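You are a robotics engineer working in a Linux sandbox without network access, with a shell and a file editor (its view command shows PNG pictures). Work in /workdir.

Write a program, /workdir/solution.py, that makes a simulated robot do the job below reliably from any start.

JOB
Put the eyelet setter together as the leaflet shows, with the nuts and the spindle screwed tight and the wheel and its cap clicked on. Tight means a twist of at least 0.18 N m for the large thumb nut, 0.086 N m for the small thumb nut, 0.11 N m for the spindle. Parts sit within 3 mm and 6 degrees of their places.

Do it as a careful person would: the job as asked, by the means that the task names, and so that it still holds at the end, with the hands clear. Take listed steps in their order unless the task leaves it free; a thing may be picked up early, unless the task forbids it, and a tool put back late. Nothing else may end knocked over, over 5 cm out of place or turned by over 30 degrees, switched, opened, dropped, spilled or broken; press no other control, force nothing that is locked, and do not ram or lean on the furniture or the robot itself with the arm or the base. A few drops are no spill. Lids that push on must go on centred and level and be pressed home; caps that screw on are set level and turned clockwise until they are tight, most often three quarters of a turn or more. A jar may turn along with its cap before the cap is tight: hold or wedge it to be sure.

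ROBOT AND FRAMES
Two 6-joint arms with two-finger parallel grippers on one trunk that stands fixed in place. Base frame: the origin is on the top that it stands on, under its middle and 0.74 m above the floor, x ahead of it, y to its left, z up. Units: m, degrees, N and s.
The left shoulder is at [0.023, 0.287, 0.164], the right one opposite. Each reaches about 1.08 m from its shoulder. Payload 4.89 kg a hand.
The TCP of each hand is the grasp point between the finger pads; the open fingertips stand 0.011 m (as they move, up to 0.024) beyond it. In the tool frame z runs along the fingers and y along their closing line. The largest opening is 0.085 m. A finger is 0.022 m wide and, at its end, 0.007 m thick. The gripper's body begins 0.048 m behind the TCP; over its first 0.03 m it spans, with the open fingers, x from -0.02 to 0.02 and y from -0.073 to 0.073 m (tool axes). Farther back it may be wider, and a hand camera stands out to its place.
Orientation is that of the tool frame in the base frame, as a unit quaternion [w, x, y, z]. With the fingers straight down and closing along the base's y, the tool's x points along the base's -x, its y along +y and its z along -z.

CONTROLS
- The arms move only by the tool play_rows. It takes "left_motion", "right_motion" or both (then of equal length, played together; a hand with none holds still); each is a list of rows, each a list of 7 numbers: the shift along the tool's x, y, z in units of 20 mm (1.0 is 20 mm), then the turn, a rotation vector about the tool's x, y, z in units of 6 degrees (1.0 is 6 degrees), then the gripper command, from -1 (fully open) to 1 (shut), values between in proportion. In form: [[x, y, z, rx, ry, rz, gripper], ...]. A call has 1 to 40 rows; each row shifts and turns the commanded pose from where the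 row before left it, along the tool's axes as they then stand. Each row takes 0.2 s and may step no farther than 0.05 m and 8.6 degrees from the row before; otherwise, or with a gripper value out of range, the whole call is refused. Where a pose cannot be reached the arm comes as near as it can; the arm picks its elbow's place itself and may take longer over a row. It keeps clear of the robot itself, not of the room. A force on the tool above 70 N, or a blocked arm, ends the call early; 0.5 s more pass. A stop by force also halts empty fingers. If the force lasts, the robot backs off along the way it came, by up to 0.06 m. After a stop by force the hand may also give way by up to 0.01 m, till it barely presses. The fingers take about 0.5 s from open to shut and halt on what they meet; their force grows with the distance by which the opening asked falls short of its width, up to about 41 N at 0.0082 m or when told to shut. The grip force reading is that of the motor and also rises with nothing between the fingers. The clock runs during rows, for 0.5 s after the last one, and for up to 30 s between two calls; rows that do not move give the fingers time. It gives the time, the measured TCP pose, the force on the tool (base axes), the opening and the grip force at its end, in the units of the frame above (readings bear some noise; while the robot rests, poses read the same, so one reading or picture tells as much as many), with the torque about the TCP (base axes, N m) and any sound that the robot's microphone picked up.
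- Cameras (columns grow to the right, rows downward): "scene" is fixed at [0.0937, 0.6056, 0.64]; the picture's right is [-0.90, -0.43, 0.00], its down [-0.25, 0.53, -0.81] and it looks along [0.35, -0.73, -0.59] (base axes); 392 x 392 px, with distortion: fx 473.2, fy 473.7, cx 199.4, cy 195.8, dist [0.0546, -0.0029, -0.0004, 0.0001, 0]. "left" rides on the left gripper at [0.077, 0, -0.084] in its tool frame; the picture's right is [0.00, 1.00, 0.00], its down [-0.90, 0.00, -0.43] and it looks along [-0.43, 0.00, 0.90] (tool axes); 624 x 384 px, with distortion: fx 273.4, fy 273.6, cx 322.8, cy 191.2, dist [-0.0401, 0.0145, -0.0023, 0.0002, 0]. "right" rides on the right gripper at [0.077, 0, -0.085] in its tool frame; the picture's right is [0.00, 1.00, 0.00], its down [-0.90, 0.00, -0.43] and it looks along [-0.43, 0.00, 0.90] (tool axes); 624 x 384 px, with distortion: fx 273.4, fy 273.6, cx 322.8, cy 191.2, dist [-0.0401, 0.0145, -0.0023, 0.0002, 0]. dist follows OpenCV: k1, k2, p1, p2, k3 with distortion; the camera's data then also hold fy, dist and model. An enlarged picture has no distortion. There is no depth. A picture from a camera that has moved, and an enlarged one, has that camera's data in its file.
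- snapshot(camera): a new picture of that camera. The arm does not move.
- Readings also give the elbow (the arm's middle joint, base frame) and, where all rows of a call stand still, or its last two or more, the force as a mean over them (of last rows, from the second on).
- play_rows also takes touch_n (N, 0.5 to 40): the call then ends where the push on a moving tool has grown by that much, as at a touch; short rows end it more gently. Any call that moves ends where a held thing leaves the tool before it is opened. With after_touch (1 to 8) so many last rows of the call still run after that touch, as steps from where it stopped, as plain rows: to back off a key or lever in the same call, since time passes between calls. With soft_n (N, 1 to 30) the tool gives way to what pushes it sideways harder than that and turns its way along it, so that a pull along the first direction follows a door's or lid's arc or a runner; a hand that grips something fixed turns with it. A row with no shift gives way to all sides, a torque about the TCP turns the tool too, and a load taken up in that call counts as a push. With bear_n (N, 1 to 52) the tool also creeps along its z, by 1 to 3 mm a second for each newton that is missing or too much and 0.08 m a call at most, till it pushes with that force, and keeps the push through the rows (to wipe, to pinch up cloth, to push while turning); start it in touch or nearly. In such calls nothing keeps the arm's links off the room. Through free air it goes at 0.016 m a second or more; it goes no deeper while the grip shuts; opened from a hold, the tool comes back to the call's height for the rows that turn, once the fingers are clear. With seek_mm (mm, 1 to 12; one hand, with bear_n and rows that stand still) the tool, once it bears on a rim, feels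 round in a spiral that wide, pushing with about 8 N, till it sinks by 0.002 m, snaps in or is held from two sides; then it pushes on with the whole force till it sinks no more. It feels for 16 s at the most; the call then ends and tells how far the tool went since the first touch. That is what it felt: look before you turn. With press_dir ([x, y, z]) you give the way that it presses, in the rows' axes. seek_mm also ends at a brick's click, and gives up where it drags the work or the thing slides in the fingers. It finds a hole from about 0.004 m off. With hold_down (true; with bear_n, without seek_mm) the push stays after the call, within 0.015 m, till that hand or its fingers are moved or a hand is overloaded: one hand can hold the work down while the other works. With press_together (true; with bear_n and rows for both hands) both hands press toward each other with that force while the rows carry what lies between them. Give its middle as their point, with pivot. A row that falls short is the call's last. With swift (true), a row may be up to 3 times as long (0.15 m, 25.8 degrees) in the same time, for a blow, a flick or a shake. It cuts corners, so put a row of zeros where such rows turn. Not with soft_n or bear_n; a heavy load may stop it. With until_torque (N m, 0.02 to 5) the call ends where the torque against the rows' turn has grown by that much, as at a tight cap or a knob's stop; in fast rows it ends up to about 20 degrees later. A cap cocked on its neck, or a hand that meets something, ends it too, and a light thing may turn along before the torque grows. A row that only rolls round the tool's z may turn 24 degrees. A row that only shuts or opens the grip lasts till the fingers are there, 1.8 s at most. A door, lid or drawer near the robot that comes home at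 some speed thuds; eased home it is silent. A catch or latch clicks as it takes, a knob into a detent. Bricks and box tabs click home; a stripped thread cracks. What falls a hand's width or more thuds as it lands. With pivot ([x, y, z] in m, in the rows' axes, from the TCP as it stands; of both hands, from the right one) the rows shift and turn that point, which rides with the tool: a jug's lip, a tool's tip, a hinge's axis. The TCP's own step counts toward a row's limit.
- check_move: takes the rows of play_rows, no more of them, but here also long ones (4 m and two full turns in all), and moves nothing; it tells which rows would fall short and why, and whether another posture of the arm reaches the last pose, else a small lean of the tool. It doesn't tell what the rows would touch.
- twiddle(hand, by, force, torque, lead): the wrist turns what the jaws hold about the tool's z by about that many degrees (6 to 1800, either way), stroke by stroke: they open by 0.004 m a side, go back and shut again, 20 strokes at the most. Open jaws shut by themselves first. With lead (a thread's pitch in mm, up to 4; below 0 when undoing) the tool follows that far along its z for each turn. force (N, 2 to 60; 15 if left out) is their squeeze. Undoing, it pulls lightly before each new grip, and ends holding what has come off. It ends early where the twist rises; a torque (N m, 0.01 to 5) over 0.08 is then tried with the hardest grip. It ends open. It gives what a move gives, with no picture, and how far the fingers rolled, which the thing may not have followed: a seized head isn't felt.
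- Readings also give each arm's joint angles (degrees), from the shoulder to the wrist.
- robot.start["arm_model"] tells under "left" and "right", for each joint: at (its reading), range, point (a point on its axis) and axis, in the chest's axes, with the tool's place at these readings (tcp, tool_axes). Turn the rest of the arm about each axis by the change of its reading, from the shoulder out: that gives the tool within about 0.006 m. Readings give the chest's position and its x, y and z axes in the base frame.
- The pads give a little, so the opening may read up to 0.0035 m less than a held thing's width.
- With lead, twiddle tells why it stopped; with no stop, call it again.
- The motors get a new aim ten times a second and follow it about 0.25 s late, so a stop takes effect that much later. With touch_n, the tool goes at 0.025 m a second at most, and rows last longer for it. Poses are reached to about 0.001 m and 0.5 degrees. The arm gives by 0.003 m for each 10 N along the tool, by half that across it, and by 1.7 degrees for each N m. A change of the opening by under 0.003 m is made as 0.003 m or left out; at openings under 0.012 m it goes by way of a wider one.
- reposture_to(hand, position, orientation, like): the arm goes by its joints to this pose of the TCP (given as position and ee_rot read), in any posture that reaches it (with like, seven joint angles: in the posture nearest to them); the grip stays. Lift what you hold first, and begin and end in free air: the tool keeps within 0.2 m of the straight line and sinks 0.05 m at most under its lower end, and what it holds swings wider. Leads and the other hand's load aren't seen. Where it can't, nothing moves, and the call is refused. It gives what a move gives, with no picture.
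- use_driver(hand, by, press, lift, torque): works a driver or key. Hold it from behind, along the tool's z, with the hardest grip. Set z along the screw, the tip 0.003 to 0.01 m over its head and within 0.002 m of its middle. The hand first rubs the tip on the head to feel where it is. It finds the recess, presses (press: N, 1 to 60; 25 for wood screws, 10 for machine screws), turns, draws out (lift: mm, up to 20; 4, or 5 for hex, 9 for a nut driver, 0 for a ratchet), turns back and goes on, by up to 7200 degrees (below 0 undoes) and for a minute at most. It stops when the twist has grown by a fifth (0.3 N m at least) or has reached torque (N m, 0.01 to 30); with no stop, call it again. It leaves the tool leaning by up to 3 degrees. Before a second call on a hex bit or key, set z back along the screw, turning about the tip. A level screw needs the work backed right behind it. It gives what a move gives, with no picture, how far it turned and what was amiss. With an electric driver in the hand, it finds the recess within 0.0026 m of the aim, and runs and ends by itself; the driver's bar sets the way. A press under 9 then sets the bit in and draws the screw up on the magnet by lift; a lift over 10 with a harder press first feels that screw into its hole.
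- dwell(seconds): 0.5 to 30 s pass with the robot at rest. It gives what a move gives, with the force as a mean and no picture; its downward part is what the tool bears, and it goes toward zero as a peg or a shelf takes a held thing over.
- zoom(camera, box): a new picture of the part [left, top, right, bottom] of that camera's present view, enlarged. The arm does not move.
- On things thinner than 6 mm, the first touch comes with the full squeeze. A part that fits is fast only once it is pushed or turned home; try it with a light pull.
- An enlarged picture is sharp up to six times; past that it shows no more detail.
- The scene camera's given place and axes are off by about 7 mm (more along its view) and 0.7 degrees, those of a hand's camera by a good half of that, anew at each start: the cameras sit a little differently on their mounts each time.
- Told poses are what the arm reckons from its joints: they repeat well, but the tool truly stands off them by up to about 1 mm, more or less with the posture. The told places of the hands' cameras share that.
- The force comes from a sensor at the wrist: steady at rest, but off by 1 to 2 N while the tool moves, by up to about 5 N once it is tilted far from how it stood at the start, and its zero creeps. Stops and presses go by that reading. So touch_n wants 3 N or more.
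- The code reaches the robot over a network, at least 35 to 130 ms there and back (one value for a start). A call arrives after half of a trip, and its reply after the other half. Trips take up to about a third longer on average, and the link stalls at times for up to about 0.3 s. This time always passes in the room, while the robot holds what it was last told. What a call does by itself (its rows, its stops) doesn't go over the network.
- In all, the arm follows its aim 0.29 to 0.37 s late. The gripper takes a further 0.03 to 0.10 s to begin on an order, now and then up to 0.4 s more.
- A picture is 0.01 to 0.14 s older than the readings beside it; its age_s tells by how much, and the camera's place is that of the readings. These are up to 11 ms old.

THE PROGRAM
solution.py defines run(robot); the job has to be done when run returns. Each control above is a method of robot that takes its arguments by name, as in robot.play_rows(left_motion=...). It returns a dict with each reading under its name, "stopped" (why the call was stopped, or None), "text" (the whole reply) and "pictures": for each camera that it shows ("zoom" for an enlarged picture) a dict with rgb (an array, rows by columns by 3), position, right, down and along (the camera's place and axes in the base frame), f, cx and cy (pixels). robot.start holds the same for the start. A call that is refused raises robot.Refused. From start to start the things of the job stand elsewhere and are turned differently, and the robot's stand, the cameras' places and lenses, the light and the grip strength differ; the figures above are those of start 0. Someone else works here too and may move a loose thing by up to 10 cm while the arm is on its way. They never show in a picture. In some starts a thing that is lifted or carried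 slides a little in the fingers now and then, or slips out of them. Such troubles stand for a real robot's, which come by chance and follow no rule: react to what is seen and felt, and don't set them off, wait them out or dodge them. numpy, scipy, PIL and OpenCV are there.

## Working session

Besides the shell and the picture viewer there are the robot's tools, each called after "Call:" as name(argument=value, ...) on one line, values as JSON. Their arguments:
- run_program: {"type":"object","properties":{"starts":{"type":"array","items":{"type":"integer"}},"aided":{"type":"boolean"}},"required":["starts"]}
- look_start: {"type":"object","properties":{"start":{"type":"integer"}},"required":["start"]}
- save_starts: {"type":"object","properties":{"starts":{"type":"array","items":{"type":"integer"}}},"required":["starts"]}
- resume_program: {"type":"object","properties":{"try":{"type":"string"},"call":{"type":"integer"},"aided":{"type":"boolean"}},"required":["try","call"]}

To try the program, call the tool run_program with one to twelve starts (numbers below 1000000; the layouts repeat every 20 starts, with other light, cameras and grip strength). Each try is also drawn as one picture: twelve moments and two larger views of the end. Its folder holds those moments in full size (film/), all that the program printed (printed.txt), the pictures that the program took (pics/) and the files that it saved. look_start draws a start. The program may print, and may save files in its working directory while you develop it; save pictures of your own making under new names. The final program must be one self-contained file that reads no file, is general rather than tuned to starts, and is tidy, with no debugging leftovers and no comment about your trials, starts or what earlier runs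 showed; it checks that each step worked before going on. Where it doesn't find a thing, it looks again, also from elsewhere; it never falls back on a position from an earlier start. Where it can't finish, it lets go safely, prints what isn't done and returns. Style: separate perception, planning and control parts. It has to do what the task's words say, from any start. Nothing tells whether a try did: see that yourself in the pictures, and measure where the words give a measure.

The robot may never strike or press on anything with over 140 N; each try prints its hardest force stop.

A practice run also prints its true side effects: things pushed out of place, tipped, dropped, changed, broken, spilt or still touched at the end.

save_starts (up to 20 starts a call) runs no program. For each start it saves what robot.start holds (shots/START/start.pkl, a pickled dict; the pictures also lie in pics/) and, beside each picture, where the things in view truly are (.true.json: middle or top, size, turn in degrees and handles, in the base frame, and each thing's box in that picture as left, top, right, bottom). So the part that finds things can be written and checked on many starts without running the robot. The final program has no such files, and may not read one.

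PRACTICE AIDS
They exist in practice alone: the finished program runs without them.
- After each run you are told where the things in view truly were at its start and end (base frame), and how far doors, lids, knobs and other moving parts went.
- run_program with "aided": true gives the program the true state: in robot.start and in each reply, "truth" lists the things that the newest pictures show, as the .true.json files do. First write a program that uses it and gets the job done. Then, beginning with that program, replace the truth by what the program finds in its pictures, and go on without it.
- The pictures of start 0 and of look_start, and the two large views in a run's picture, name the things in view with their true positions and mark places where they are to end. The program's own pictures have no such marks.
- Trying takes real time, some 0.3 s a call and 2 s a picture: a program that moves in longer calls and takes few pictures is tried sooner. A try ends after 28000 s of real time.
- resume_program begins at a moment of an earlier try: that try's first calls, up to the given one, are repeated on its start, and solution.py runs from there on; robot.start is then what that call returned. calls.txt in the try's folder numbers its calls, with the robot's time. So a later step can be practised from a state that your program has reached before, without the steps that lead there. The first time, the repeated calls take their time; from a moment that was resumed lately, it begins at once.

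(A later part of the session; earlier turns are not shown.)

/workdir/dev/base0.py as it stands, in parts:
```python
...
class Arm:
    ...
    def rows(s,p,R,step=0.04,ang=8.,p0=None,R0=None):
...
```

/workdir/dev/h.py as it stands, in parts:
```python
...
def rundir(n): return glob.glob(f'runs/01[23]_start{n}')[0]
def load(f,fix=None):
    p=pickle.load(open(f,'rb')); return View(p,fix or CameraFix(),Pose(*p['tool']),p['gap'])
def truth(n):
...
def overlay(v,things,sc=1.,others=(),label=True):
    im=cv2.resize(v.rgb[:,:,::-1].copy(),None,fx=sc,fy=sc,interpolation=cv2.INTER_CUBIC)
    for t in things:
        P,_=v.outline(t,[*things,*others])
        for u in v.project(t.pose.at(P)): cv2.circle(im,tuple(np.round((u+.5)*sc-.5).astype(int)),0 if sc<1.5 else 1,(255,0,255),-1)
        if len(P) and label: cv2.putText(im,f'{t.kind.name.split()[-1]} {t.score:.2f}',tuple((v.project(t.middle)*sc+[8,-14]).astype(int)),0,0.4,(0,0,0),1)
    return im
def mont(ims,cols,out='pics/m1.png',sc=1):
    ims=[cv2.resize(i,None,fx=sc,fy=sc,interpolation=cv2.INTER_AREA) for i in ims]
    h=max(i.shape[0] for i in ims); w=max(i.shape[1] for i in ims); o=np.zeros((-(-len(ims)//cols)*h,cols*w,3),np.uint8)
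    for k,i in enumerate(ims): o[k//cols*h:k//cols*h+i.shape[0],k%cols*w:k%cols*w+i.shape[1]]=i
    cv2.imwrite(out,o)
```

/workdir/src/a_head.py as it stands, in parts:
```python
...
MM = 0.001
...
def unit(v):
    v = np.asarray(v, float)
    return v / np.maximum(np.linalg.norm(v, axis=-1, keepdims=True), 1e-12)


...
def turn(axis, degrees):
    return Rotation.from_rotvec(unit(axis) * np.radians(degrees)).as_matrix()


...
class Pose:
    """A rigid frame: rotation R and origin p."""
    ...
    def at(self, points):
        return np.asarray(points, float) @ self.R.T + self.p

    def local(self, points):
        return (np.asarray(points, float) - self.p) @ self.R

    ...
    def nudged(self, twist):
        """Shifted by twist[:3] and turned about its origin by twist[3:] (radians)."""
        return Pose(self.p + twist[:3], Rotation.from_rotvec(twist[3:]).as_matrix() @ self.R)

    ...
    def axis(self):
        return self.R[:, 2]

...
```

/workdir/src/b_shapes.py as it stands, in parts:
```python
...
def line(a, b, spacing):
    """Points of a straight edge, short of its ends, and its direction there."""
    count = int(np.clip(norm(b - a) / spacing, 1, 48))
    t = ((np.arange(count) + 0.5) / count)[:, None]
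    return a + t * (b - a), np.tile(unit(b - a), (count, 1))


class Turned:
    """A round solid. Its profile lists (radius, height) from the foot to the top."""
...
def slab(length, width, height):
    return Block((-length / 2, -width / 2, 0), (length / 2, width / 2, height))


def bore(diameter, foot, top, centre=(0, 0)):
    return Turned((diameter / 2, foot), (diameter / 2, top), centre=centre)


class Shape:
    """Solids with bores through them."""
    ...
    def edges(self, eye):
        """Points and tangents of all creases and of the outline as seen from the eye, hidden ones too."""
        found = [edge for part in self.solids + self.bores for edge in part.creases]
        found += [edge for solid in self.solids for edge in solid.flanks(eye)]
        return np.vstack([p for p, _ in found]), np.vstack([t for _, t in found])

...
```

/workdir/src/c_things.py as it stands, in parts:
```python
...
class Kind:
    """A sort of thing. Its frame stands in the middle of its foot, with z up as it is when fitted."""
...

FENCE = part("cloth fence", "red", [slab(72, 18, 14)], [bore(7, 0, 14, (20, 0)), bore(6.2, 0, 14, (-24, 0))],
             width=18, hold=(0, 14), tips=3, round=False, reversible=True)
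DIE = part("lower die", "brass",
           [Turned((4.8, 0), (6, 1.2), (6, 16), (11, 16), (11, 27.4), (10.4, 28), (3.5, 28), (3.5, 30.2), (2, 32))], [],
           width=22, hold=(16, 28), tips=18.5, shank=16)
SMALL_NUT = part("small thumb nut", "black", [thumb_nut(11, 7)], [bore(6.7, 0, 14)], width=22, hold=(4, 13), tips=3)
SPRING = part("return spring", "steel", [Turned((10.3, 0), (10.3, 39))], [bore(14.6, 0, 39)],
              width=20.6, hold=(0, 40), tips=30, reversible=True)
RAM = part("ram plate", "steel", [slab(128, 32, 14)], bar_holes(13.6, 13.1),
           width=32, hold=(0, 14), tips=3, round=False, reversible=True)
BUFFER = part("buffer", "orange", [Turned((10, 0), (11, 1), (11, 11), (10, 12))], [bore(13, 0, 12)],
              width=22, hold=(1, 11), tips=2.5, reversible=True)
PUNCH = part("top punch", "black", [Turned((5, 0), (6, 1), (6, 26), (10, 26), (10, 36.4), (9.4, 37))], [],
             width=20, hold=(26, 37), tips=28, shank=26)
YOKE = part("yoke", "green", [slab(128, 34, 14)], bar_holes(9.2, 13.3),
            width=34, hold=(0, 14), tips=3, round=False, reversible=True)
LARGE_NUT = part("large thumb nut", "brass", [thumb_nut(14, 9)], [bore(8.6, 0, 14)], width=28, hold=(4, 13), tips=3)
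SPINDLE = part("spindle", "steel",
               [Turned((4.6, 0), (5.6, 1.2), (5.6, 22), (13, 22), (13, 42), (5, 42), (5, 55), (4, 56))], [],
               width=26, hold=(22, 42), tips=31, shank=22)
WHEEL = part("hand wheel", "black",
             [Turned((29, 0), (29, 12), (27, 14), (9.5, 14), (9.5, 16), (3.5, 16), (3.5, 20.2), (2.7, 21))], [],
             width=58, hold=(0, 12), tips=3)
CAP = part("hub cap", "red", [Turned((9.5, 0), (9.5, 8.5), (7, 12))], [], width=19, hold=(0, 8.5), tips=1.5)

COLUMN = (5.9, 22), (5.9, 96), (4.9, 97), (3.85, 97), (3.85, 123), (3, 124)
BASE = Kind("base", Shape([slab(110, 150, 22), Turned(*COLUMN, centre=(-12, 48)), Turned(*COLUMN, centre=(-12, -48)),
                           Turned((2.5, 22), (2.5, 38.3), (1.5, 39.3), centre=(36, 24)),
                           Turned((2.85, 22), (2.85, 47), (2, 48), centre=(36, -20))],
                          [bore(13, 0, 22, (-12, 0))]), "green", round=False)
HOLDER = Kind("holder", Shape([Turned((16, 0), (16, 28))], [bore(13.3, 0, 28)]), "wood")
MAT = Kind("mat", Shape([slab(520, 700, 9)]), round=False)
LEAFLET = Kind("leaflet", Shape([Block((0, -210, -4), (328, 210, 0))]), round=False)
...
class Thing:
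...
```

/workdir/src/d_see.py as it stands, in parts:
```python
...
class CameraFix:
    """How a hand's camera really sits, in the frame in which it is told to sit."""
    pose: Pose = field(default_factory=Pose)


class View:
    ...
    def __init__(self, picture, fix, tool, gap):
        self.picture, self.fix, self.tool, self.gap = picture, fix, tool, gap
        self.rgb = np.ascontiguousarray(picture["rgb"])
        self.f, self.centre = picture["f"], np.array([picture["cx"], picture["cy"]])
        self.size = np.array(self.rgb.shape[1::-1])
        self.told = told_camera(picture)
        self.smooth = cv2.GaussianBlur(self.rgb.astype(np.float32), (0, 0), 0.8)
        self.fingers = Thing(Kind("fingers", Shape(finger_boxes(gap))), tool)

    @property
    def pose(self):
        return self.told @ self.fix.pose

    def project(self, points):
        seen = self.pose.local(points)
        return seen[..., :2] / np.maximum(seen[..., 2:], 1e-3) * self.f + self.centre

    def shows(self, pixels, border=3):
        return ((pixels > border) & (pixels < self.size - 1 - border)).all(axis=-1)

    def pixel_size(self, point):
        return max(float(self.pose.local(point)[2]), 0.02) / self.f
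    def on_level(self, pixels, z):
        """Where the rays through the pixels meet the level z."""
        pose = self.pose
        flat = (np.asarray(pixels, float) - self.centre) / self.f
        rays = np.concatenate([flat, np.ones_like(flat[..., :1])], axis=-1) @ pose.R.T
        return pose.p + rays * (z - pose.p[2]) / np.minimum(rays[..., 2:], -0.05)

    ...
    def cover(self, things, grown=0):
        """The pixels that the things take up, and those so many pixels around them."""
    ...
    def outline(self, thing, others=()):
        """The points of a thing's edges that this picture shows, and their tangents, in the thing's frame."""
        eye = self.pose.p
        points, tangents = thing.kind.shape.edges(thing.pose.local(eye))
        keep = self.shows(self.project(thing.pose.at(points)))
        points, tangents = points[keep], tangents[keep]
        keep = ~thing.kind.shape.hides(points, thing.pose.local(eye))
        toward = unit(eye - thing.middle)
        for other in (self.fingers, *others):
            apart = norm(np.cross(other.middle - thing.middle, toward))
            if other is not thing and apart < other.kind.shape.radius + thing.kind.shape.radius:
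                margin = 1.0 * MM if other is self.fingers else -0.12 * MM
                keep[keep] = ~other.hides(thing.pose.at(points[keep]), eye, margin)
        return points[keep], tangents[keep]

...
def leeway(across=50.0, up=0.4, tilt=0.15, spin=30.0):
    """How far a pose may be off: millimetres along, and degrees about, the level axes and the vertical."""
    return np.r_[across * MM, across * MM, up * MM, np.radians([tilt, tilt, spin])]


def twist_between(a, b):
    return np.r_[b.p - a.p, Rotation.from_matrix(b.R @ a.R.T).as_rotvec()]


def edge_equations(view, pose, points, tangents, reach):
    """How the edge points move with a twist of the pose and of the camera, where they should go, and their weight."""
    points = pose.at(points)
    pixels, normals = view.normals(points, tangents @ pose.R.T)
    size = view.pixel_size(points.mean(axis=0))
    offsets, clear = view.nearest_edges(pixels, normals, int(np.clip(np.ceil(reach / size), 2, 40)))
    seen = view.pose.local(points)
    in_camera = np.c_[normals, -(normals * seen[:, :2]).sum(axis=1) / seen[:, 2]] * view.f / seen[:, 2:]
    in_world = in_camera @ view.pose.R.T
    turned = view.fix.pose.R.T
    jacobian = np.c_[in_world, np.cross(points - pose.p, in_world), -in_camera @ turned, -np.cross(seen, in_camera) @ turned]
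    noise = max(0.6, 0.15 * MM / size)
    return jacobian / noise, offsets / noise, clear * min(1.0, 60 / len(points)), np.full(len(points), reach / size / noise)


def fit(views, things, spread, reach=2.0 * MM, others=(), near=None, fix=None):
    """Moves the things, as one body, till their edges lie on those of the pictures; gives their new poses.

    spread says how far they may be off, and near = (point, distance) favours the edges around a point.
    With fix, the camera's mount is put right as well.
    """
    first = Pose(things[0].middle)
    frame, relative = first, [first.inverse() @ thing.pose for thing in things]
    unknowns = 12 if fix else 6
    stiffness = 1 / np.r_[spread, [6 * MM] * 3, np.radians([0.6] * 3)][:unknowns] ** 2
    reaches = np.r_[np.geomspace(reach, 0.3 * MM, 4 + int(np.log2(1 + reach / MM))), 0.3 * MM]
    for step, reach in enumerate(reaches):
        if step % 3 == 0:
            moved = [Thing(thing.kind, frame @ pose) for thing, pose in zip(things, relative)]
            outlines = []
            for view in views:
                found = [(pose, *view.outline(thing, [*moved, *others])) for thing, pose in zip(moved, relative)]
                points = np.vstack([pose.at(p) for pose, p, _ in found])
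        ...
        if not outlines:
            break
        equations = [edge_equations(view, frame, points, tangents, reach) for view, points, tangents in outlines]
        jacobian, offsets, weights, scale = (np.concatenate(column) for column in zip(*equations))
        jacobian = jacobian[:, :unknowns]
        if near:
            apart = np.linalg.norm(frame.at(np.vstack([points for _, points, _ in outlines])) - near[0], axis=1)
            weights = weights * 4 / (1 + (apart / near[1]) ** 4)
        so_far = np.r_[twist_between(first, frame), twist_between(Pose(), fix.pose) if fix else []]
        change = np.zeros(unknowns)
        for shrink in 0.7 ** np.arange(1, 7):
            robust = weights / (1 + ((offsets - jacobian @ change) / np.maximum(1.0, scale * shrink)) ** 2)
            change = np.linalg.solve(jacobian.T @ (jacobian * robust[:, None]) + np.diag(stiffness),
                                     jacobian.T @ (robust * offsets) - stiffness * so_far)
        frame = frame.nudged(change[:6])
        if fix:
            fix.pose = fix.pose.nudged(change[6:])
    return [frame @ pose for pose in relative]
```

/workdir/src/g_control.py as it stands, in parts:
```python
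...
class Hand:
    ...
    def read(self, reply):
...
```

```bash
cd /workdir
sed -i 's/^MAST = .*/MAST = Kind("mast", Shape([Turned((46, 0), (46, 30), (26, 30), (26, 900), centre=(-10, 0)), Block((-80, -28, 0), (76, 28, 125))]))/' src/c_things.py
cat > dev/cal.py <<'EOF'
exec(open('/workdir/dev/h.py').read())
out={}
for n in range(20,40):
    B=[t for t in truth(n) if t['name']=='setter base'][0]['centre']; s=''
    for side in 'lr':
        t0=time.time(); fix=CameraFix(); vs=[load(f'{rundir(n)}/c{side}{k}.pkl',fix) for k in range(4)]
        b=Thing(BASE,Pose([B[0],B[1],.009]))
        b.pose=fit(vs,[b],leeway(50,.01,.01,5),reach=12*MM,fix=fix)[0]
        b.pose=fit(vs,[b],leeway(50,.01,.01,5),reach=2*MM,fix=fix)[0]
        d=[(fit([v],[b],leeway(5,5,.01,2),reach=1*MM)[0].p-b.pose.p)/MM for v in vs]
        out[n,side]=(fix.pose.p,fix.pose.R,b.pose.p,b.pose.R)
        tw=twist_between(Pose(),fix.pose)
        s+=f' | {np.round((b.pose.p[:2]-B[:2])/MM,1)} {b.pose.yaw:.2f} {np.round(tw[:3]/MM,1)} {np.degrees(tw[3:]).round(1)} dev{np.abs(d).max(0).round(2)}'
    print(n,s)
print(time.time()-t0)
pickle.dump(out,open('dev/cal.pkl','wb'))
EOF
python dev/cal.py
```

```text
20  | [ 0.2 -0.2] 0.07 [-2.5  3.  -0.9] [ 0.1 -0.1 -0.2] dev[0.14 0.57 0.93] | [ 1.3 -0.1] -0.28 [ 1.2  2.4 -8.1] [0.2 0.2 0.6] dev[0.14 0.12 1.02]
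21  | [0.7 0.4] -0.05 [ 0.2  1.7 -2.3] [0.  0.1 0.5] dev[0.13 0.16 0.55] | [-0.5 -0.5] -0.13 [ 2.5 -2.  -8.4] [ 0.3 -0.4  0.3] dev[0.14 0.44 1.27]
22  | [0.2 0.5] -0.09 [ 2.  -2.9 -2.9] [ 0.1 -0.3  0.4] dev[0.1  0.28 0.33] | [ 0.3 -0.9] 0.01 [ 0.6 -1.5 -5.7] [-0.2 -0.  -0.2] dev[0.11 0.22 1.24]
23  | [0.2 0.5] 0.05 [ 5.  3. -7.] [ 0.1 -0.1  0.2] dev[0.08 0.18 0.66] | [ 1.1 -0.4] -0.00 [ 4.5 -5.2 -5.1] [ 0.5 -0.2 -0.1] dev[0.18 0.18 1.4 ]
24  | [-0.3  0.8] -0.02 [-0.8  0.4  0.1] [ 0.2 -0.   0.3] dev[0.1  0.1  0.26] | [-0.8  0.3] -0.13 [-0.   1.1  8.8] [ 0.1 -0.6 -0.1] dev[0.07 0.35 1.09]
25  | [ 0.  -0.2] -0.08 [ 1.6 -4.6  2.9] [-0.2 -0.4  0.1] dev[0.12 0.11 0.58] | [-0.6  0.2] -0.17 [2.1 1.9 1.2] [ 0.3 -0.4  0.1] dev[0.07 0.34 0.86]
26  | [0.6 0.2] -0.10 [ 1.2 -0.4 -6.8] [ 0.3 -0.2  0.2] dev[0.14 0.26 0.31] | [ 0.2 -0.2] -0.33 [-0.2 -1.7 -6. ] [ 0.2 -0.7  0.1] dev[0.21 0.17 1.23]
27  | [-0.   0.6] 0.11 [-1.4  1.3 -0.9] [ 0.5  0.2 -0.3] dev[0.16 0.3  0.6 ] | [ 0.9 -0.1] -0.24 [-1.5  1.  -4.3] [-0.2 -0.   0.4] dev[0.07 0.24 0.78]
28  | [ 0.5 -0.2] -0.12 [-1.1  4.5  6.9] [ 0.5 -0.3  0.1] dev[0.13 0.11 0.22] | [-1.5 -0.7] -0.03 [0.4 7.5 8.8] [-0.2 -0.2 -0. ] dev[0.06 0.24 1.05]
29  | [-0.2  0.1] -0.16 [ 3.2 -1.5  1.1] [-0.1 -0.6  0.5] dev[0.2  0.16 0.42] | [-1.   0.6] -0.14 [-1.4 -1.   4.4] [-0.  -0.1  0.1] dev[0.11 0.53 1.2 ]
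30  | [-0.6 -0.3] -0.03 [-1.2  1.   7.7] [-0.3  0.  -0. ] dev[0.03 0.21 0.48] | [-0.4  0.2] -0.14 [-2.6 -2.9  4.7] [ 0.6 -0.5  0.4] dev[0.13 0.12 0.85]
31  | [0.5 0.3] 0.15 [-1.7  1.2  0.2] [-0.2  0.1 -0.4] dev[0.07 0.19 0.37] | [0.2 0.3] 0.15 [-1.2 -1.4  4. ] [-0.3 -0.2 -0.4] dev[0.24 0.49 1.18]
32  | [-0.7  0.2] -0.11 [-4.5  0.9  4. ] [ 0.  -0.2  0.1] dev[0.07 0.11 0.24] | [ 0.4 -0.3] -0.07 [0.6 4.1 4.2] [-0.3 -0.3  0.3] dev[0.09 0.27 1.01]
33  | [-0.4  0.2] -0.01 [ 2.8  3.  -5. ] [ 0.2 -0.   0.2] dev[0.07 0.24 0.51] | [-0.7 -0.5] 0.13 [ 2.7  2.2 -8.6] [ 0.1 -0.2 -0.1] dev[0.12 0.39 1.3 ]
34  | [-0.2  0.4] 0.03 [-2.5  0.5  3.2] [-0.3 -0.  -0.1] dev[0.11 0.15 0.46] | [-1.3  0.2] 0.04 [-0.   0.1 -7.8] [-0.3 -0.2  0.3] dev[0.08 0.24 1.18]
35  | [0.1 0.6] -0.08 [-0.4  0.5 -7.3] [ 0.1 -0.3  0.2] dev[0.07 0.29 0.47] | [0.4 0. ] -0.19 [2.5 5.5 0.4] [-0.1 -0.3  0.5] dev[0.09 0.29 1.22]
36  | [0.1 0.2] -0.12 [1.9 2.4 3.6] [-0.  -0.3  0.3] dev[0.1  0.39 0.68] | [ 0.9 -0.2] -0.02 [2.5 2.4 0.2] [0.3 0.1 0. ] dev[0.1  0.23 0.95]
37  | [-0.1  1.2] 0.02 [-0.1 -2.   3.6] [-0.1 -0.3 -0.1] dev[0.18 0.19 0.5 ] | [1.1 0.3] -0.10 [-2.4 -1.2 -4. ] [ 0.2 -0.1 -0.2] dev[0.11 0.27 1.01]
38  | [-0.2 -0.3] -0.02 [-1.   0.4  3.3] [-0.3  0.1  0.1] dev[0.15 0.11 0.7 ] | [-0.8  0.7] -0.21 [-0.8  3.2 -5.1] [ 0.  -0.4  0.1] dev[0.08 0.32 1.14]
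39  | [0.5 0.9] -0.09 [ 0.6  3.1 -0.7] [-0.   0.2  0. ] dev[0.18 0.14 0.53] | [ 0.  -0.3] -0.24 [-4.  -0.4 -7.3] [ 0.3  0.2 -0.1] dev[0.04 0.36 1.15]
0.24185943603515625
```

```bash
cd /workdir && cat > dev/cal2.py <<'EOF'
exec(open('/workdir/dev/h.py').read())
for side in 'lr':
  for sc,tilt in ((1,.01),(1,1),(0.996,1),(1.004,1)):
    D=[];T=[];C=[]
    for n in range(20,40):
        B=[t for t in truth(n) if t['name']=='setter base'][0]['centre']
        fix=CameraFix(); vs=[load(f'{rundir(n)}/c{side}{k}.pkl',fix) for k in range(4)]
        for v in vs: v.f*=sc
        b=Thing(BASE,Pose([B[0],B[1],.009]))
        b.pose=fit(vs,[b],leeway(50,.01,.01,5),reach=12*MM,fix=fix)[0]
        b.pose=fit(vs,[b],leeway(50,.01,tilt,5),reach=2*MM,fix=fix)[0]
        D.append([v.tool.R.T@(fit([v],[b],leeway(5,5,.01,.01),reach=1*MM)[0].p-b.pose.p)/MM for v in vs]); T.append(np.degrees(b.pose.axis[:2])); C.append(twist_between(Pose(),fix.pose)*([1e3]*3+[57.3]*3))
    D=np.array(D); print(side,sc,tilt,'mean',D.mean(0).round(2).tolist(),'sd',D.std(0).mean(0).round(2),'tilt',np.mean(T,0).round(2),np.std(T,0).round(2),'cam',np.mean(C,0).round(2))
EOF
python dev/cal2.py
```

```text
l 1 0.01 mean [[-0.04, 0.04, 0.37], [0.01, -0.05, -0.08], [-0.15, -0.01, 0.11], [-0.02, 0.08, 0.34]] sd [0.09 0.07 0.18] tilt [0. 0.] [0. 0.] cam [ 0.07  0.78  0.15  0.02 -0.12  0.1 ]
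l 1 1 mean [[-0.04, 0.04, 0.39], [0.01, -0.05, -0.08], [-0.14, -0.01, 0.08], [-0.02, 0.08, 0.33]] sd [0.08 0.07 0.15] tilt [0.01 0.02] [0.05 0.05] cam [ 0.08  0.76  0.13  0.02 -0.12  0.09]
l 0.996 1 mean [[-0.01, 0.04, 0.19], [-0.01, -0.07, 0.09], [-0.12, -0.0, 0.07], [-0.01, 0.06, 0.17]] sd [0.08 0.07 0.15] tilt [0.02 0.  ] [0.05 0.06] cam [ 0.12  0.54  1.14 -0.02 -0.14  0.14]
l 1.004 1 mean [[-0.06, 0.04, 0.58], [0.02, -0.04, -0.23], [-0.16, -0.01, 0.08], [-0.02, 0.09, 0.47]] sd [0.08 0.07 0.16] tilt [0.   0.04] [0.05 0.05] cam [ 0.03  1.   -0.88  0.07 -0.1   0.05]
r 1 0.01 mean [[-0.06, 0.02, 0.77], [0.05, -0.09, -0.2], [-0.04, -0.0, -0.13], [-0.13, 0.23, 1.1]] sd [0.09 0.08 0.19] tilt [-0.  0.] [0. 0.] cam [ 0.28  0.69 -1.67  0.08 -0.22  0.1 ]
r 1 1 mean [[-0.06, 0.02, 0.78], [0.05, -0.09, -0.18], [-0.03, -0.01, -0.16], [-0.13, 0.23, 1.09]] sd [0.08 0.07 0.15] tilt [-0.01  0.01] [0.08 0.09] cam [ 0.25  0.66 -1.67  0.07 -0.22  0.09]
r 0.996 1 mean [[-0.05, 0.01, 0.52], [0.03, -0.11, 0.02], [-0.01, -0.01, -0.17], [-0.11, 0.2, 0.81]] sd [0.07 0.07 0.14] tilt [0.   0.01] [0.08 0.09] cam [ 0.32  0.5  -0.72  0.04 -0.24  0.14]
r 1.004 1 mean [[-0.06, 0.02, 1.02], [0.08, -0.09, -0.4], [-0.06, -0.01, -0.14], [-0.15, 0.25, 1.35]] sd [0.08 0.07 0.17] tilt [-0.03  0.01] [0.08 0.09] cam [ 0.19  0.89 -2.65  0.12 -0.2   0.06]
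```

```bash
cd /workdir && python - <<'EOF'
import re
s=open('src/d_see.py').read()
s=s.replace('''    """How a hand's camera really sits, in the frame in which it is told to sit."""
    pose: Pose = field(default_factory=Pose)
''','''    """How a hand's camera really sits, in the frame in which it is told to sit, and how its focal length is off."""
    pose: Pose = field(default_factory=Pose)
    stretch: float = 0.0
''')
s=s.replace('''        self.f, self.centre = picture["f"], np.array''','''        self.told_f, self.centre = picture["f"], np.array''')
s=s.replace('''    def project(self, points):''','''    @property
    def f(self):
        return self.told_f * (1 + self.fix.stretch)

    def project(self, points):''')
s=s.replace('''    jacobian = np.c_[in_world, np.cross(points - pose.p, in_world), -in_camera @ turned, -np.cross(seen, in_camera) @ turned]
''','''    jacobian = np.c_[in_world, np.cross(points - pose.p, in_world), -in_camera @ turned,
                     -np.cross(seen, in_camera) @ turned, (normals * (pixels - view.centre)).sum(axis=1)]
''')
s=s.replace('unknowns = 12 if fix','unknowns = 13 if fix').replace('np.radians([0.6] * 3)]','np.radians([0.6] * 3), 0.015]')
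s=s.replace('''np.r_[twist_between(first, frame), twist_between(Pose(), fix.pose) if fix else []]''','''np.r_[twist_between(first, frame), [*twist_between(Pose(), fix.pose), fix.stretch] if fix else []]''')
s=s.replace('''fix.pose = fix.pose.nudged(change[6:])''','''fix.pose, fix.stretch = fix.pose.nudged(change[6:12]), fix.stretch + change[12]''')
open('src/d_see.py','w').write(s)
s=open('dev/cal.py').read()
s=s.replace("fix.pose.R,b.pose.p","fix.pose.R,fix.stretch,b.pose.p").replace("{np.degrees(tw[3:]).round(1)}","{fix.stretch*100:.2f}%")
open('dev/cal.py','w').write(s)
EOF
python dev/cal.py | cut -c1-150 | head -8; sed -i 's/for sc,tilt in .*/for sc,tilt in ((1,.01),(1,.15)):/; /v.f\*=sc/d' dev/cal2.py; python dev/cal2.py; python - <<'EOF'
import pickle,numpy as np
c=pickle.load(open('/workdir/dev/cal.pkl','rb'))
for s in 'lr': a=np.array([c[n,s][2] for n in range(20,40)]); print(a.mean(),a.std())
EOF
```

```text
20  | [ 0.3 -0.2] 0.01 [-2.5  2.6  0.4] -0.56% dev[0.12 0.53 0.55] | [ 1.3 -0. ] -0.37 [ 1.3  1.9 -5.8] -0.98% dev[0.09 0.11 0.2 ]
21  | [0.7 0.4] -0.13 [ 0.3  1.3 -0.7] -0.67% dev[0.11 0.11 0.19] | [-0.5 -0.4] -0.19 [ 2.7 -2.5 -5.9] -0.94% dev[0.15 0.35 0.65]
22  | [0.2 0.5] -0.13 [ 2.1 -3.1 -1.9] -0.38% dev[0.11 0.26 0.45] | [ 0.3 -0.8] -0.08 [ 0.7 -1.8 -4. ] -0.71% dev[0.16 0.18 0.73]
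23  | [0.3 0.5] -0.05 [ 5.   2.5 -5. ] -0.76% dev[0.07 0.12 0.26] | [ 1.  -0.3] -0.15 [ 4.7 -5.7 -2.3] -1.18% dev[0.08 0.11 0.43]
24  | [-0.2  0.8] -0.02 [-0.8  0.4  0.2] -0.03% dev[0.1  0.11 0.25] | [-0.8  0.4] -0.20 [ 0.1  0.8 10.5] -0.75% dev[0.11 0.23 0.47]
25  | [ 0.1 -0.2] -0.15 [ 1.6 -4.9  4.5] -0.64% dev[0.09 0.16 0.28] | [-0.6  0.3] -0.25 [2.2 1.6 3. ] -0.75% dev[0.12 0.23 0.27]
26  | [0.6 0.2] -0.14 [ 1.3 -1.  -4.7] -0.83% dev[0.18 0.22 0.25] | [ 0.2 -0.2] -0.42 [-0.  -2.2 -3.3] -1.08% dev[0.15 0.16 0.59]
27  | [0.  0.6] 0.03 [-1.3  0.6  1.5] -0.94% dev[0.16 0.3  0.33] | [ 0.9 -0.1] -0.30 [-1.4  0.7 -2.7] -0.62% dev[0.09 0.18 0.44]
l 1 0.01 mean [[-0.0, 0.04, 0.09], [-0.01, -0.08, 0.17], [-0.11, -0.0, 0.06], [-0.0, 0.05, 0.12]] sd [0.08 0.08 0.17] tilt [ 0. -0.] [0. 0.] cam [ 0.12  0.42  1.5  -0.05 -0.14  0.14]
l 1 0.15 mean [[-0.0, 0.04, 0.1], [-0.02, -0.09, 0.17], [-0.11, -0.0, 0.06], [-0.0, 0.05, 0.09]] sd [0.08 0.07 0.15] tilt [ 0.02 -0.  ] [0.04 0.04] cam [ 0.14  0.44  1.6  -0.04 -0.15  0.16]
r 1 0.01 mean [[-0.04, 0.0, 0.21], [-0.01, -0.13, 0.26], [0.02, -0.01, -0.17], [-0.08, 0.16, 0.5]] sd [0.08 0.08 0.16] tilt [0. 0.] [0. 0.] cam [ 0.42  0.31  0.36 -0.01 -0.27  0.18]
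r 1 0.15 mean [[-0.03, 0.0, 0.19], [-0.01, -0.14, 0.27], [0.02, -0.01, -0.16], [-0.08, 0.16, 0.46]] sd [0.07 0.07 0.13] tilt [0.02 0.01] [0.07 0.08] cam [ 0.42  0.33  0.46 -0.   -0.27  0.19]
-0.005442954809676731 0.0022953383129325623
-0.008523899558238946 0.0019296484425517612
```

```bash
cd /workdir && python - <<'EOF'
exec(open('/workdir/dev/h.py').read())
C=pickle.load(open('dev/cal.pkl','rb')); ims=[]
for n,side,k in ((23,'r',1),(26,'r',2),(33,'l',1)):
    c=C[n,side]; fix=CameraFix(Pose(c[0],c[1]),c[2]); v=load(f'{rundir(n)}/c{side}{k}.pkl',fix); b=Thing(BASE,Pose(c[3],c[4]))
    im=overlay(v,[b],6,label=False)
    for P in ([-55,-75,22],[-55,75,22],[55,75,22],[-12,48,110],[-12,-48,110]):
        u=(v.project(b.pose.at(np.array(P)*MM))*6).astype(int); pad=cv2.copyMakeBorder(im,2000,2000,2000,2000,0); ims.append(pad[u[1]+1850:u[1]+2150,u[0]+1850:u[0]+2150])
mont(ims,5)
EOF
```

```text
(no output)
```

View /workdir/pics/m1.png

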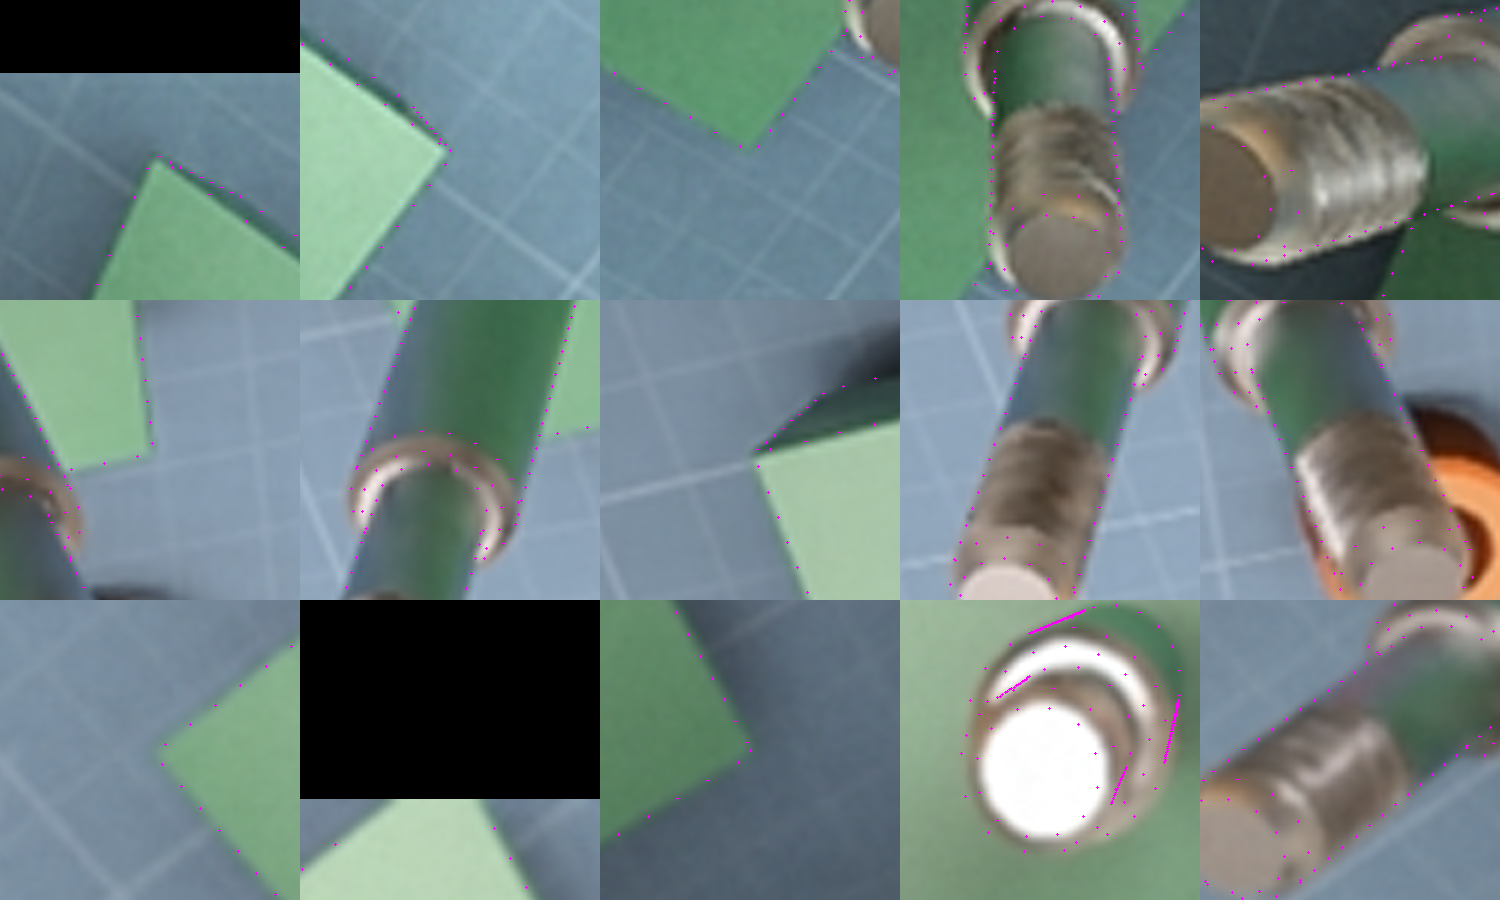

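```bash
cd /workdir && python - <<'EOF'
s=open('src/d_see.py').read()
s=s.replace('''        keep = self.shows(self.project(thing.pose.at(points)))
''','''        rays = unit(points - thing.pose.local(eye))
        keep = self.shows(self.project(thing.pose.at(points))) & (np.abs((rays * tangents).sum(axis=1)) < 0.98)
''')
open('src/d_see.py','w').write(s)
EOF
cat > dev/cal3.py <<'EOF'
exec(open('/workdir/dev/h.py').read())
par=dict(l=109.6,w=149.6,H=22,r=5.9,sh=97,sc=1,r2=3.85,top=124,tc=0.9,cx=-12,cy=48,px=36,py=24,pt=39.3,sx=36,sy=-20,st=48,hd=13,hx=-12)
def mk(l,w,H,r,sh,sc,r2,top,tc,cx,cy,px,py,pt,sx,sy,st,hd,hx):
    col=(r,H),(r,sh-sc),(r-sc,sh),(r2,sh),(r2,top-tc),(r2-tc,top)
    return Shape([slab(l,w,H),Turned(*col,centre=(cx,cy)),Turned(*col,centre=(cx,-cy)),Turned((2.5,H),(2.5,pt-.8),(1.7,pt),centre=(px,py)),Turned((2.85,H),(2.85,st-.8),(2.05,st),centre=(sx,sy))],[bore(hd,0,H,(hx,0))])
keys=list(par); x=np.array([par[k] for k in keys],float); free=sys.argv[1]=='1'
sets=[]
for n in range(20,40,1):
    B=[t for t in truth(n) if t['name']=='setter base'][0]['centre']
    for side in 'lr':
        fix=CameraFix(); vs=[load(f'{rundir(n)}/c{side}{k}.pkl',fix) for k in range(4)]
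        p=fit(vs,[Thing(BASE,Pose([B[0],B[1],.009]))],leeway(50,.01,.01,5),reach=12*MM,fix=fix)[0]; sets.append([vs,fix,p,side])
for it,reach in enumerate((2.,1.5,1,.7,.5,.4)):
    S=mk(*x); Sd=[mk(*(x+1e-3*e)) for e in np.eye(len(x))]; H=np.zeros((len(x)+2,)*2); g=np.zeros(len(x)+2); K=Kind('b',S); st={'l':[],'r':[]}
    for d in sets:
        vs,fix,p,side=d; d[2]=p=fit(vs,[Thing(K,p)],leeway(50,.01,.01,5),reach=1*MM,fix=fix)[0]; st[side].append(fix.stretch); rows=[]
        for v in vs:
            eye=p.local(v.pose.p); P,T=S.edges(eye); Pv,Tv=v.outline(Thing(K,p)); i=cKDTree(P).query(Pv)[1]
            J,o,w,sc=edge_equations(v,p,Pv,Tv,reach*MM); Js=[]
            for s in Sd:
                P2=s.edges(eye)[0]; Js.append(((P2[i]-P[i])@p.R.T*J[:,:3]).sum(1)/1e-3 if len(P2)==len(P) else np.zeros(len(i)))
            rows.append((np.c_[J[:,[0,1,5,6,7,8,9,10,11,12]],np.array(Js).T,J[:,12]*(side=='l'),J[:,12]*(side=='r')],o,w/(1+(o/np.maximum(1,sc*.4))**2)))
        J,o,w=(np.concatenate(c) for c in zip(*rows)); o=o+J[:,9]*fix.stretch
        A=J.T@(J*w[:,None]); b=J.T@(w*o); A[9,9]+=1/0.001**2
        Ai=np.linalg.inv(A[:10,:10]); H+=A[10:,10:]-A[10:,:10]@Ai@A[:10,10:]; g+=b[10:]-A[10:,:10]@Ai@b[:10]
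    H+=np.diag([1.]*len(x)+[1e2 if free else 1e14]*2); dx=np.linalg.solve(H,g); x+=dx[:-2]*(1.5 if it<4 else 1)
    if it>3: print({k:round(float(a),2) for k,a in zip(keys,x)},dx[-2:].round(4),{k:(np.mean(a).round(4),np.std(a).round(4)) for k,a in st.items()})
EOF
python dev/cal3.py 0 & python dev/cal3.py 1 > /tmp/o1; wait; echo free; cat /tmp/o1
```

```text
{'l': 109.34, 'w': 149.14, 'H': 22.0, 'r': 5.92, 'sh': 97.16, 'sc': 0.88, 'r2': 3.92, 'top': 123.89, 'tc': 0.93, 'cx': -11.93, 'cy': 47.93, 'px': 36.05, 'py': 23.98, 'pt': 38.6, 'sx': 36.03, 'sy': -19.97, 'st': 47.7, 'hd': 12.93, 'hx': -11.95} [ 0. -0.] {'l': (np.float64(0.0014), np.float64(0.0016)), 'r': (np.float64(-0.0008), np.float64(0.0018))}
{'l': 109.34, 'w': 149.14, 'H': 22.0, 'r': 5.92, 'sh': 97.15, 'sc': 0.89, 'r2': 3.92, 'top': 123.89, 'tc': 0.94, 'cx': -11.93, 'cy': 47.94, 'px': 36.05, 'py': 23.98, 'pt': 38.61, 'sx': 36.03, 'sy': -19.97, 'st': 47.7, 'hd': 12.93, 'hx': -11.95} [ 0. -0.] {'l': (np.float64(0.0014), np.float64(0.0016)), 'r': (np.float64(-0.0008), np.float64(0.0018))}
free
{'l': 109.33, 'w': 149.13, 'H': 22.0, 'r': 5.92, 'sh': 97.2, 'sc': 0.88, 'r2': 3.92, 'top': 123.94, 'tc': 0.93, 'cx': -11.93, 'cy': 47.93, 'px': 36.05, 'py': 23.97, 'pt': 38.58, 'sx': 36.03, 'sy': -19.97, 'st': 47.73, 'hd': 12.93, 'hx': -11.95} [ 0.0017 -0.0005] {'l': (np.float64(0.0017), np.float64(0.0016)), 'r': (np.float64(-0.0006), np.float64(0.0018))}
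{'l': 109.33, 'w': 149.13, 'H': 22.0, 'r': 5.92, 'sh': 97.2, 'sc': 0.88, 'r2': 3.92, 'top': 123.94, 'tc': 0.93, 'cx': -11.93, 'cy': 47.93, 'px': 36.05, 'py': 23.97, 'pt': 38.58, 'sx': 36.03, 'sy': -19.97, 'st': 47.72, 'hd': 12.93, 'hx': -11.95} [ 0.0017 -0.0005] {'l': (np.float64(0.0017), np.float64(0.0016)), 'r': (np.float64(-0.0006), np.float64(0.0018))}
```

```bash
cd /workdir && python - <<'EOF'
s=open('src/d_see.py').read()
s=s.replace(''', and how its focal length is off."""''','."""').replace("    stretch: float = 0.0\n","")
s=s.replace("self.told_f, self.centre","self.f, self.centre").replace('''    @property
    def f(self):
        return self.told_f * (1 + self.fix.stretch)

''','')
s=s.replace("@ turned, (normals * (pixels - view.centre)).sum(axis=1)]","@ turned]").replace('unknowns = 13 if','unknowns = 12 if').replace(', 0.015]',']')
s=s.replace("[*twist_between(Pose(), fix.pose), fix.stretch] if fix","twist_between(Pose(), fix.pose) if fix")
s=s.replace("fix.pose, fix.stretch = fix.pose.nudged(change[6:12]), fix.stretch + change[12]","fix.pose = fix.pose.nudged(change[6:])")
open('src/d_see.py','w').write(s)
s=open('src/c_things.py').read()
s=s.replace("slab(110, 150, 22)","slab(109.35, 149.15, 22)").replace("(5.9, 22), (5.9, 96), (4.9, 97), (3.85, 97), (3.85, 123), (3, 124)","(5.9, 22), (5.9, 96.2), (5, 97.1), (3.9, 97.1), (3.9, 123), (3, 123.9)")
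s=s.replace("(2.5, 38.3), (1.5, 39.3)","(2.5, 37.9), (1.7, 38.7)").replace("(2.85, 47), (2, 48)","(2.85, 47), (2, 47.8)")
s=s.replace("slab(72, 18, 14)","slab(71.7, 17.7, 14)").replace("slab(128, 32, 14)","slab(127.5, 31.5, 14)").replace("slab(128, 34, 14)","slab(127.6, 33.5, 14)")
open('src/c_things.py','w').write(s)
s=open('dev/cal.py').read()
s=s.replace("fix.stretch,","").replace("{fix.stretch*100:.2f}%","")
open('dev/cal.py','w').write(s)
EOF
python dev/cal.py | cut -c1-150 | head -4; python dev/cal2.py | cut -c1-200; cat >> dev/h.py <<'EOF'
NAMES={k.name:k for k in (FENCE,DIE,SPRING,BUFFER,RAM,PUNCH,YOKE,LARGE_NUT,SMALL_NUT,SPINDLE,WHEEL,CAP)}
def tiles(n):
    C=pickle.load(open('dev/cal.pkl','rb')); out=[]
    for side in 'lr':
        c=C[n,side]; fix=CameraFix(Pose(c[0],c[1])); out+=[load(f,fix) for f in sorted(glob.glob(f'{rundir(n)}/t{side}[0-9]*.pkl'))]
    return out,Thing(BASE,Pose(c[2],c[3]))
EOF
cat > dev/col.py <<'EOF'
exec(open('/workdir/dev/h.py').read())
S={}
for n in range(20,40):
    vs,b=tiles(n); mat=Thing(MAT,Pose(b.pose.p+[.09,0,-.009])); leaf=Thing(LEAFLET,Pose(b.pose.p+[.157,0,0],turn(Y,-54)))
    th=[Thing(HOLDER,Pose(b.pose.p+[.1,y,0])) for y in (-.135,-.195)]
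    for t in truth(n):
        if t['name'] in NAMES and t['tilt']==0: th.append(Thing(NAMES[t['name']],Pose([*t['centre'][:2],t['foot_top_z'][0]],turn(Z,t['yaw']))))
    for v in vs:
        hsv=cv2.cvtColor(v.smooth/255,cv2.COLOR_RGB2HSV); m=v.cover([mat]); ref=np.median(hsv[m&~v.cover([leaf,b])],0) if m.sum()>3000 else None
        if ref is None: continue
        hsv[...,2]/=ref[2]
        allc=v.cover(th+[leaf,b],6)
        S.setdefault('mat',[]).append(hsv[cv2.erode(m.astype('u1'),np.ones((9,9))).astype(bool)&~allc][::200])
        w=~v.cover([mat],5)&~allc; P=v.on_level(np.stack(np.meshgrid(np.arange(624),np.arange(384)),-1),0); w&=(P[...,0]>.1)&(np.abs(P[...,1]-b.pose.p[1])<.36)&(np.abs(P[...,1])<.25)
        S.setdefault('table',[]).append(hsv[w][::200])
        for t in th:
            if not v.shows(v.project(t.middle),20): continue
            c=cv2.erode(v.cover([t]).astype('u1'),np.ones((5,5))).astype(bool)
            for h in t.kind.shape.bores: c&=~v.cover([Thing(Kind('',Shape([h])),t.pose)],1)
            p=hsv[c]
            if len(p): S.setdefault(t.kind.name,[]).append(p[np.random.choice(len(p),60)])
ims=[]
for k,a in S.items():
    a=np.vstack(a); im=np.zeros((200,740),np.float32); h=(a[:,0]+60)%360
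    np.add.at(im,((199-a[:,1]*199).astype(int),h.astype(int)),1); np.add.at(im,((199-a[:,1]*199).astype(int),380+np.clip(a[:,2]*150,0,359).astype(int)),1)
    im=cv2.cvtColor((255-255*np.clip(cv2.GaussianBlur(im,(0,0),.8)*6000/len(a),0,1)**.5).astype('u1'),cv2.COLOR_GRAY2BGR)
    for x in list(range(0,361,30))+list(range(380,740,75)): cv2.line(im,(x,0),(x,199),(0,0,255) if x in(60,530,380) else (255,220,200),1)
    for y in range(0,200,40): cv2.line(im,(0,y),(739,y),(255,220,200) if y else (0,0,0),1)
    cv2.putText(im,k,(200,16),0,.55,(0,120,0),1); ims.append(im)
mont(ims,2)
EOF
python dev/col.py
```

```text
20  | [ 0.2 -0.3] 0.16 [-2.9  2.4 -0.1]  dev[0.17 0.32 0.47] | [ 1.4 -0.1] -0.20 [ 0.7  1.9 -7.1]  dev[0.13 0.19 0.12]
21  | [0.7 0.3] 0.03 [-0.3  1.1 -1.3]  dev[0.23 0.15 0.31] | [-0.4 -0.6] 0.11 [ 2.  -2.9 -7.4]  dev[0.11 0.3  0.46]
22  | [0.3 0.4] 0.05 [ 1.5 -3.4 -1.9]  dev[0.25 0.34 0.55] | [ 0.4 -0.8] 0.02 [ 0.3 -1.9 -4.8]  dev[0.1 0.1 0.3]
23  | [0.2 0.4] 0.11 [ 4.6  2.4 -6. ]  dev[0.05 0.03 0.27] | [ 1.1 -0.4] 0.08 [ 4.  -5.8 -4.3]  dev[0.13 0.09 0.37]
l 1 0.01 mean [[-0.04, 0.01, 0.03], [0.01, 0.03, 0.05], [0.03, -0.02, -0.13], [0.04, -0.05, -0.21]] sd [0.09 0.08 0.17] tilt [0. 0.] [0. 0.] cam [-0.35  0.25  1.08 -0.04 -0.02  0.04]
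l 1 0.15 mean [[-0.03, 0.01, 0.04], [0.01, 0.03, 0.05], [0.03, -0.02, -0.13], [0.04, -0.05, -0.22]] sd [0.08 0.08 0.16] tilt [ 0.02 -0.  ] [0.04 0.05] cam [-0.32  0.28  1.09 -0.03 -0.03  0.05]
r 1 0.01 mean [[-0.0, 0.01, 0.05], [0.0, -0.05, 0.07], [-0.02, 0.0, -0.01], [-0.03, 0.05, 0.17]] sd [0.09 0.08 0.15] tilt [-0.  0.] [0. 0.] cam [-0.14  0.15 -0.79  0.01 -0.12  0.03]
r 1 0.15 mean [[-0.0, 0.01, 0.06], [0.01, -0.06, 0.07], [-0.02, 0.0, -0.01], [-0.03, 0.05, 0.16]] sd [0.08 0.07 0.14] tilt [-0.01  0.02] [0.07 0.08] cam [-0.14  0.15 -0.79  0.   -0.12  0.03]Traceback (most recent call last):
  File "/workdir/dev/col.py", line 14, in <module>
    w=~v.cover([mat],5)&~allc; P=v.on_level(np.stack(np.meshgrid(np.arange(624),np.arange(384)),-1),0); w&=(P[...,0]>.1)&(np.abs(P[...,1]-b.pose.p[1])<.36)&(np.abs(P[...,1])<.25)
                                                                                                        ^^^^^^^^^^^^^^^^^^^^^^^^^^^^^^^^^^^^^^^^^^^^^^^^^^^^^^^^^^^^^^^^^^^^^^^^^^
ValueError: operands could not be broadcast together with shapes (382,624) (384,624) (382,624) 
```

View /workdir/pics/m1.png

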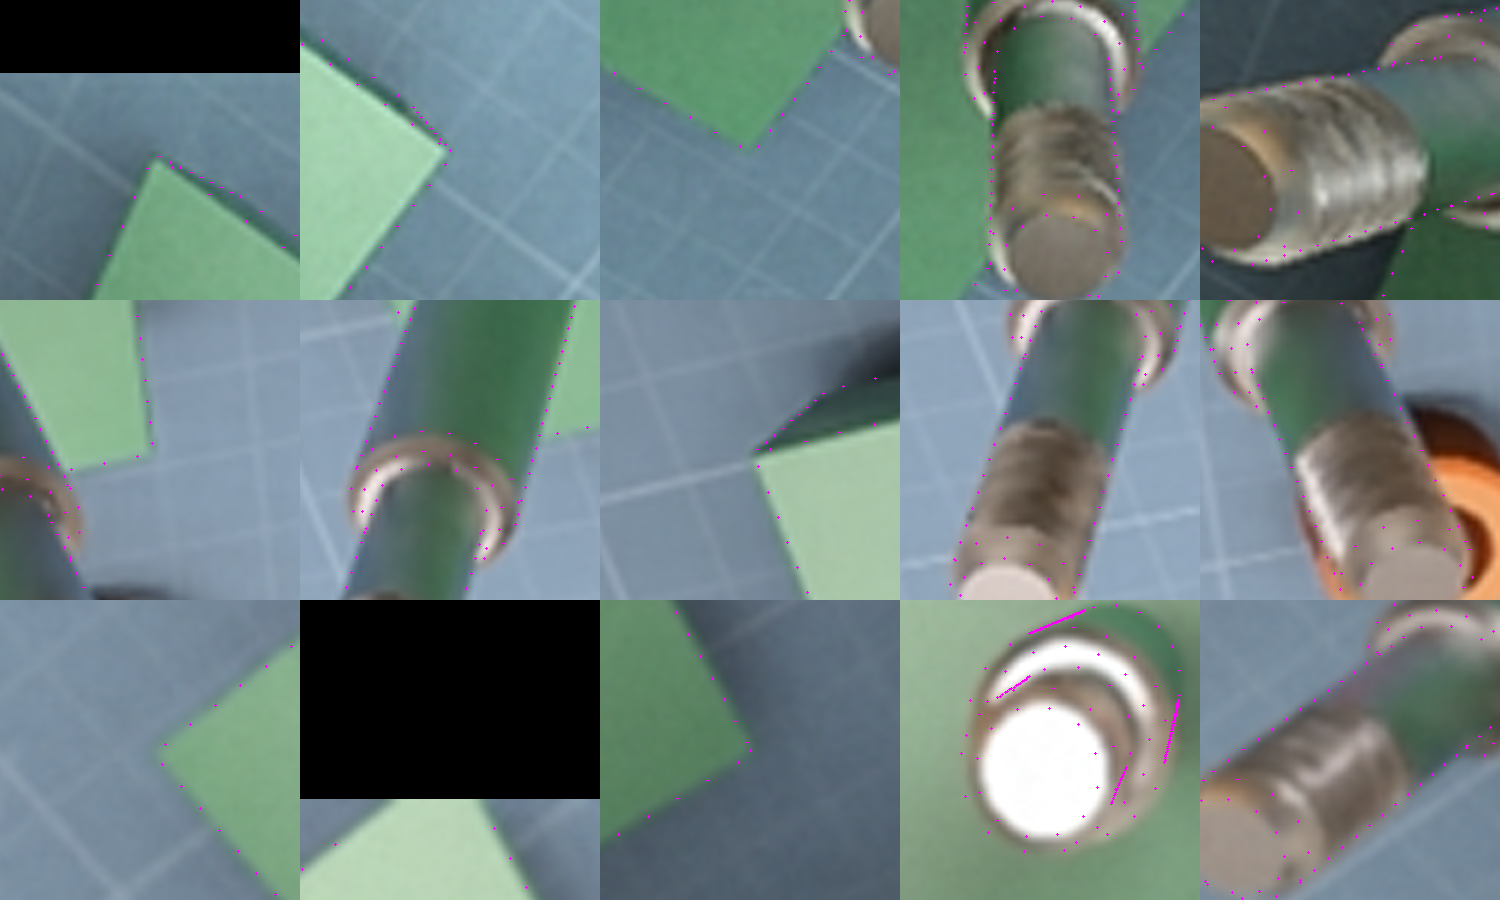

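```bash
cd /workdir && sed -i 's/np.arange(624),np.arange(384)/np.arange(v.size[0]),np.arange(v.size[1])/' dev/col.py && rm pics/m1.png && python dev/col.py
```

```text
(no output)
```

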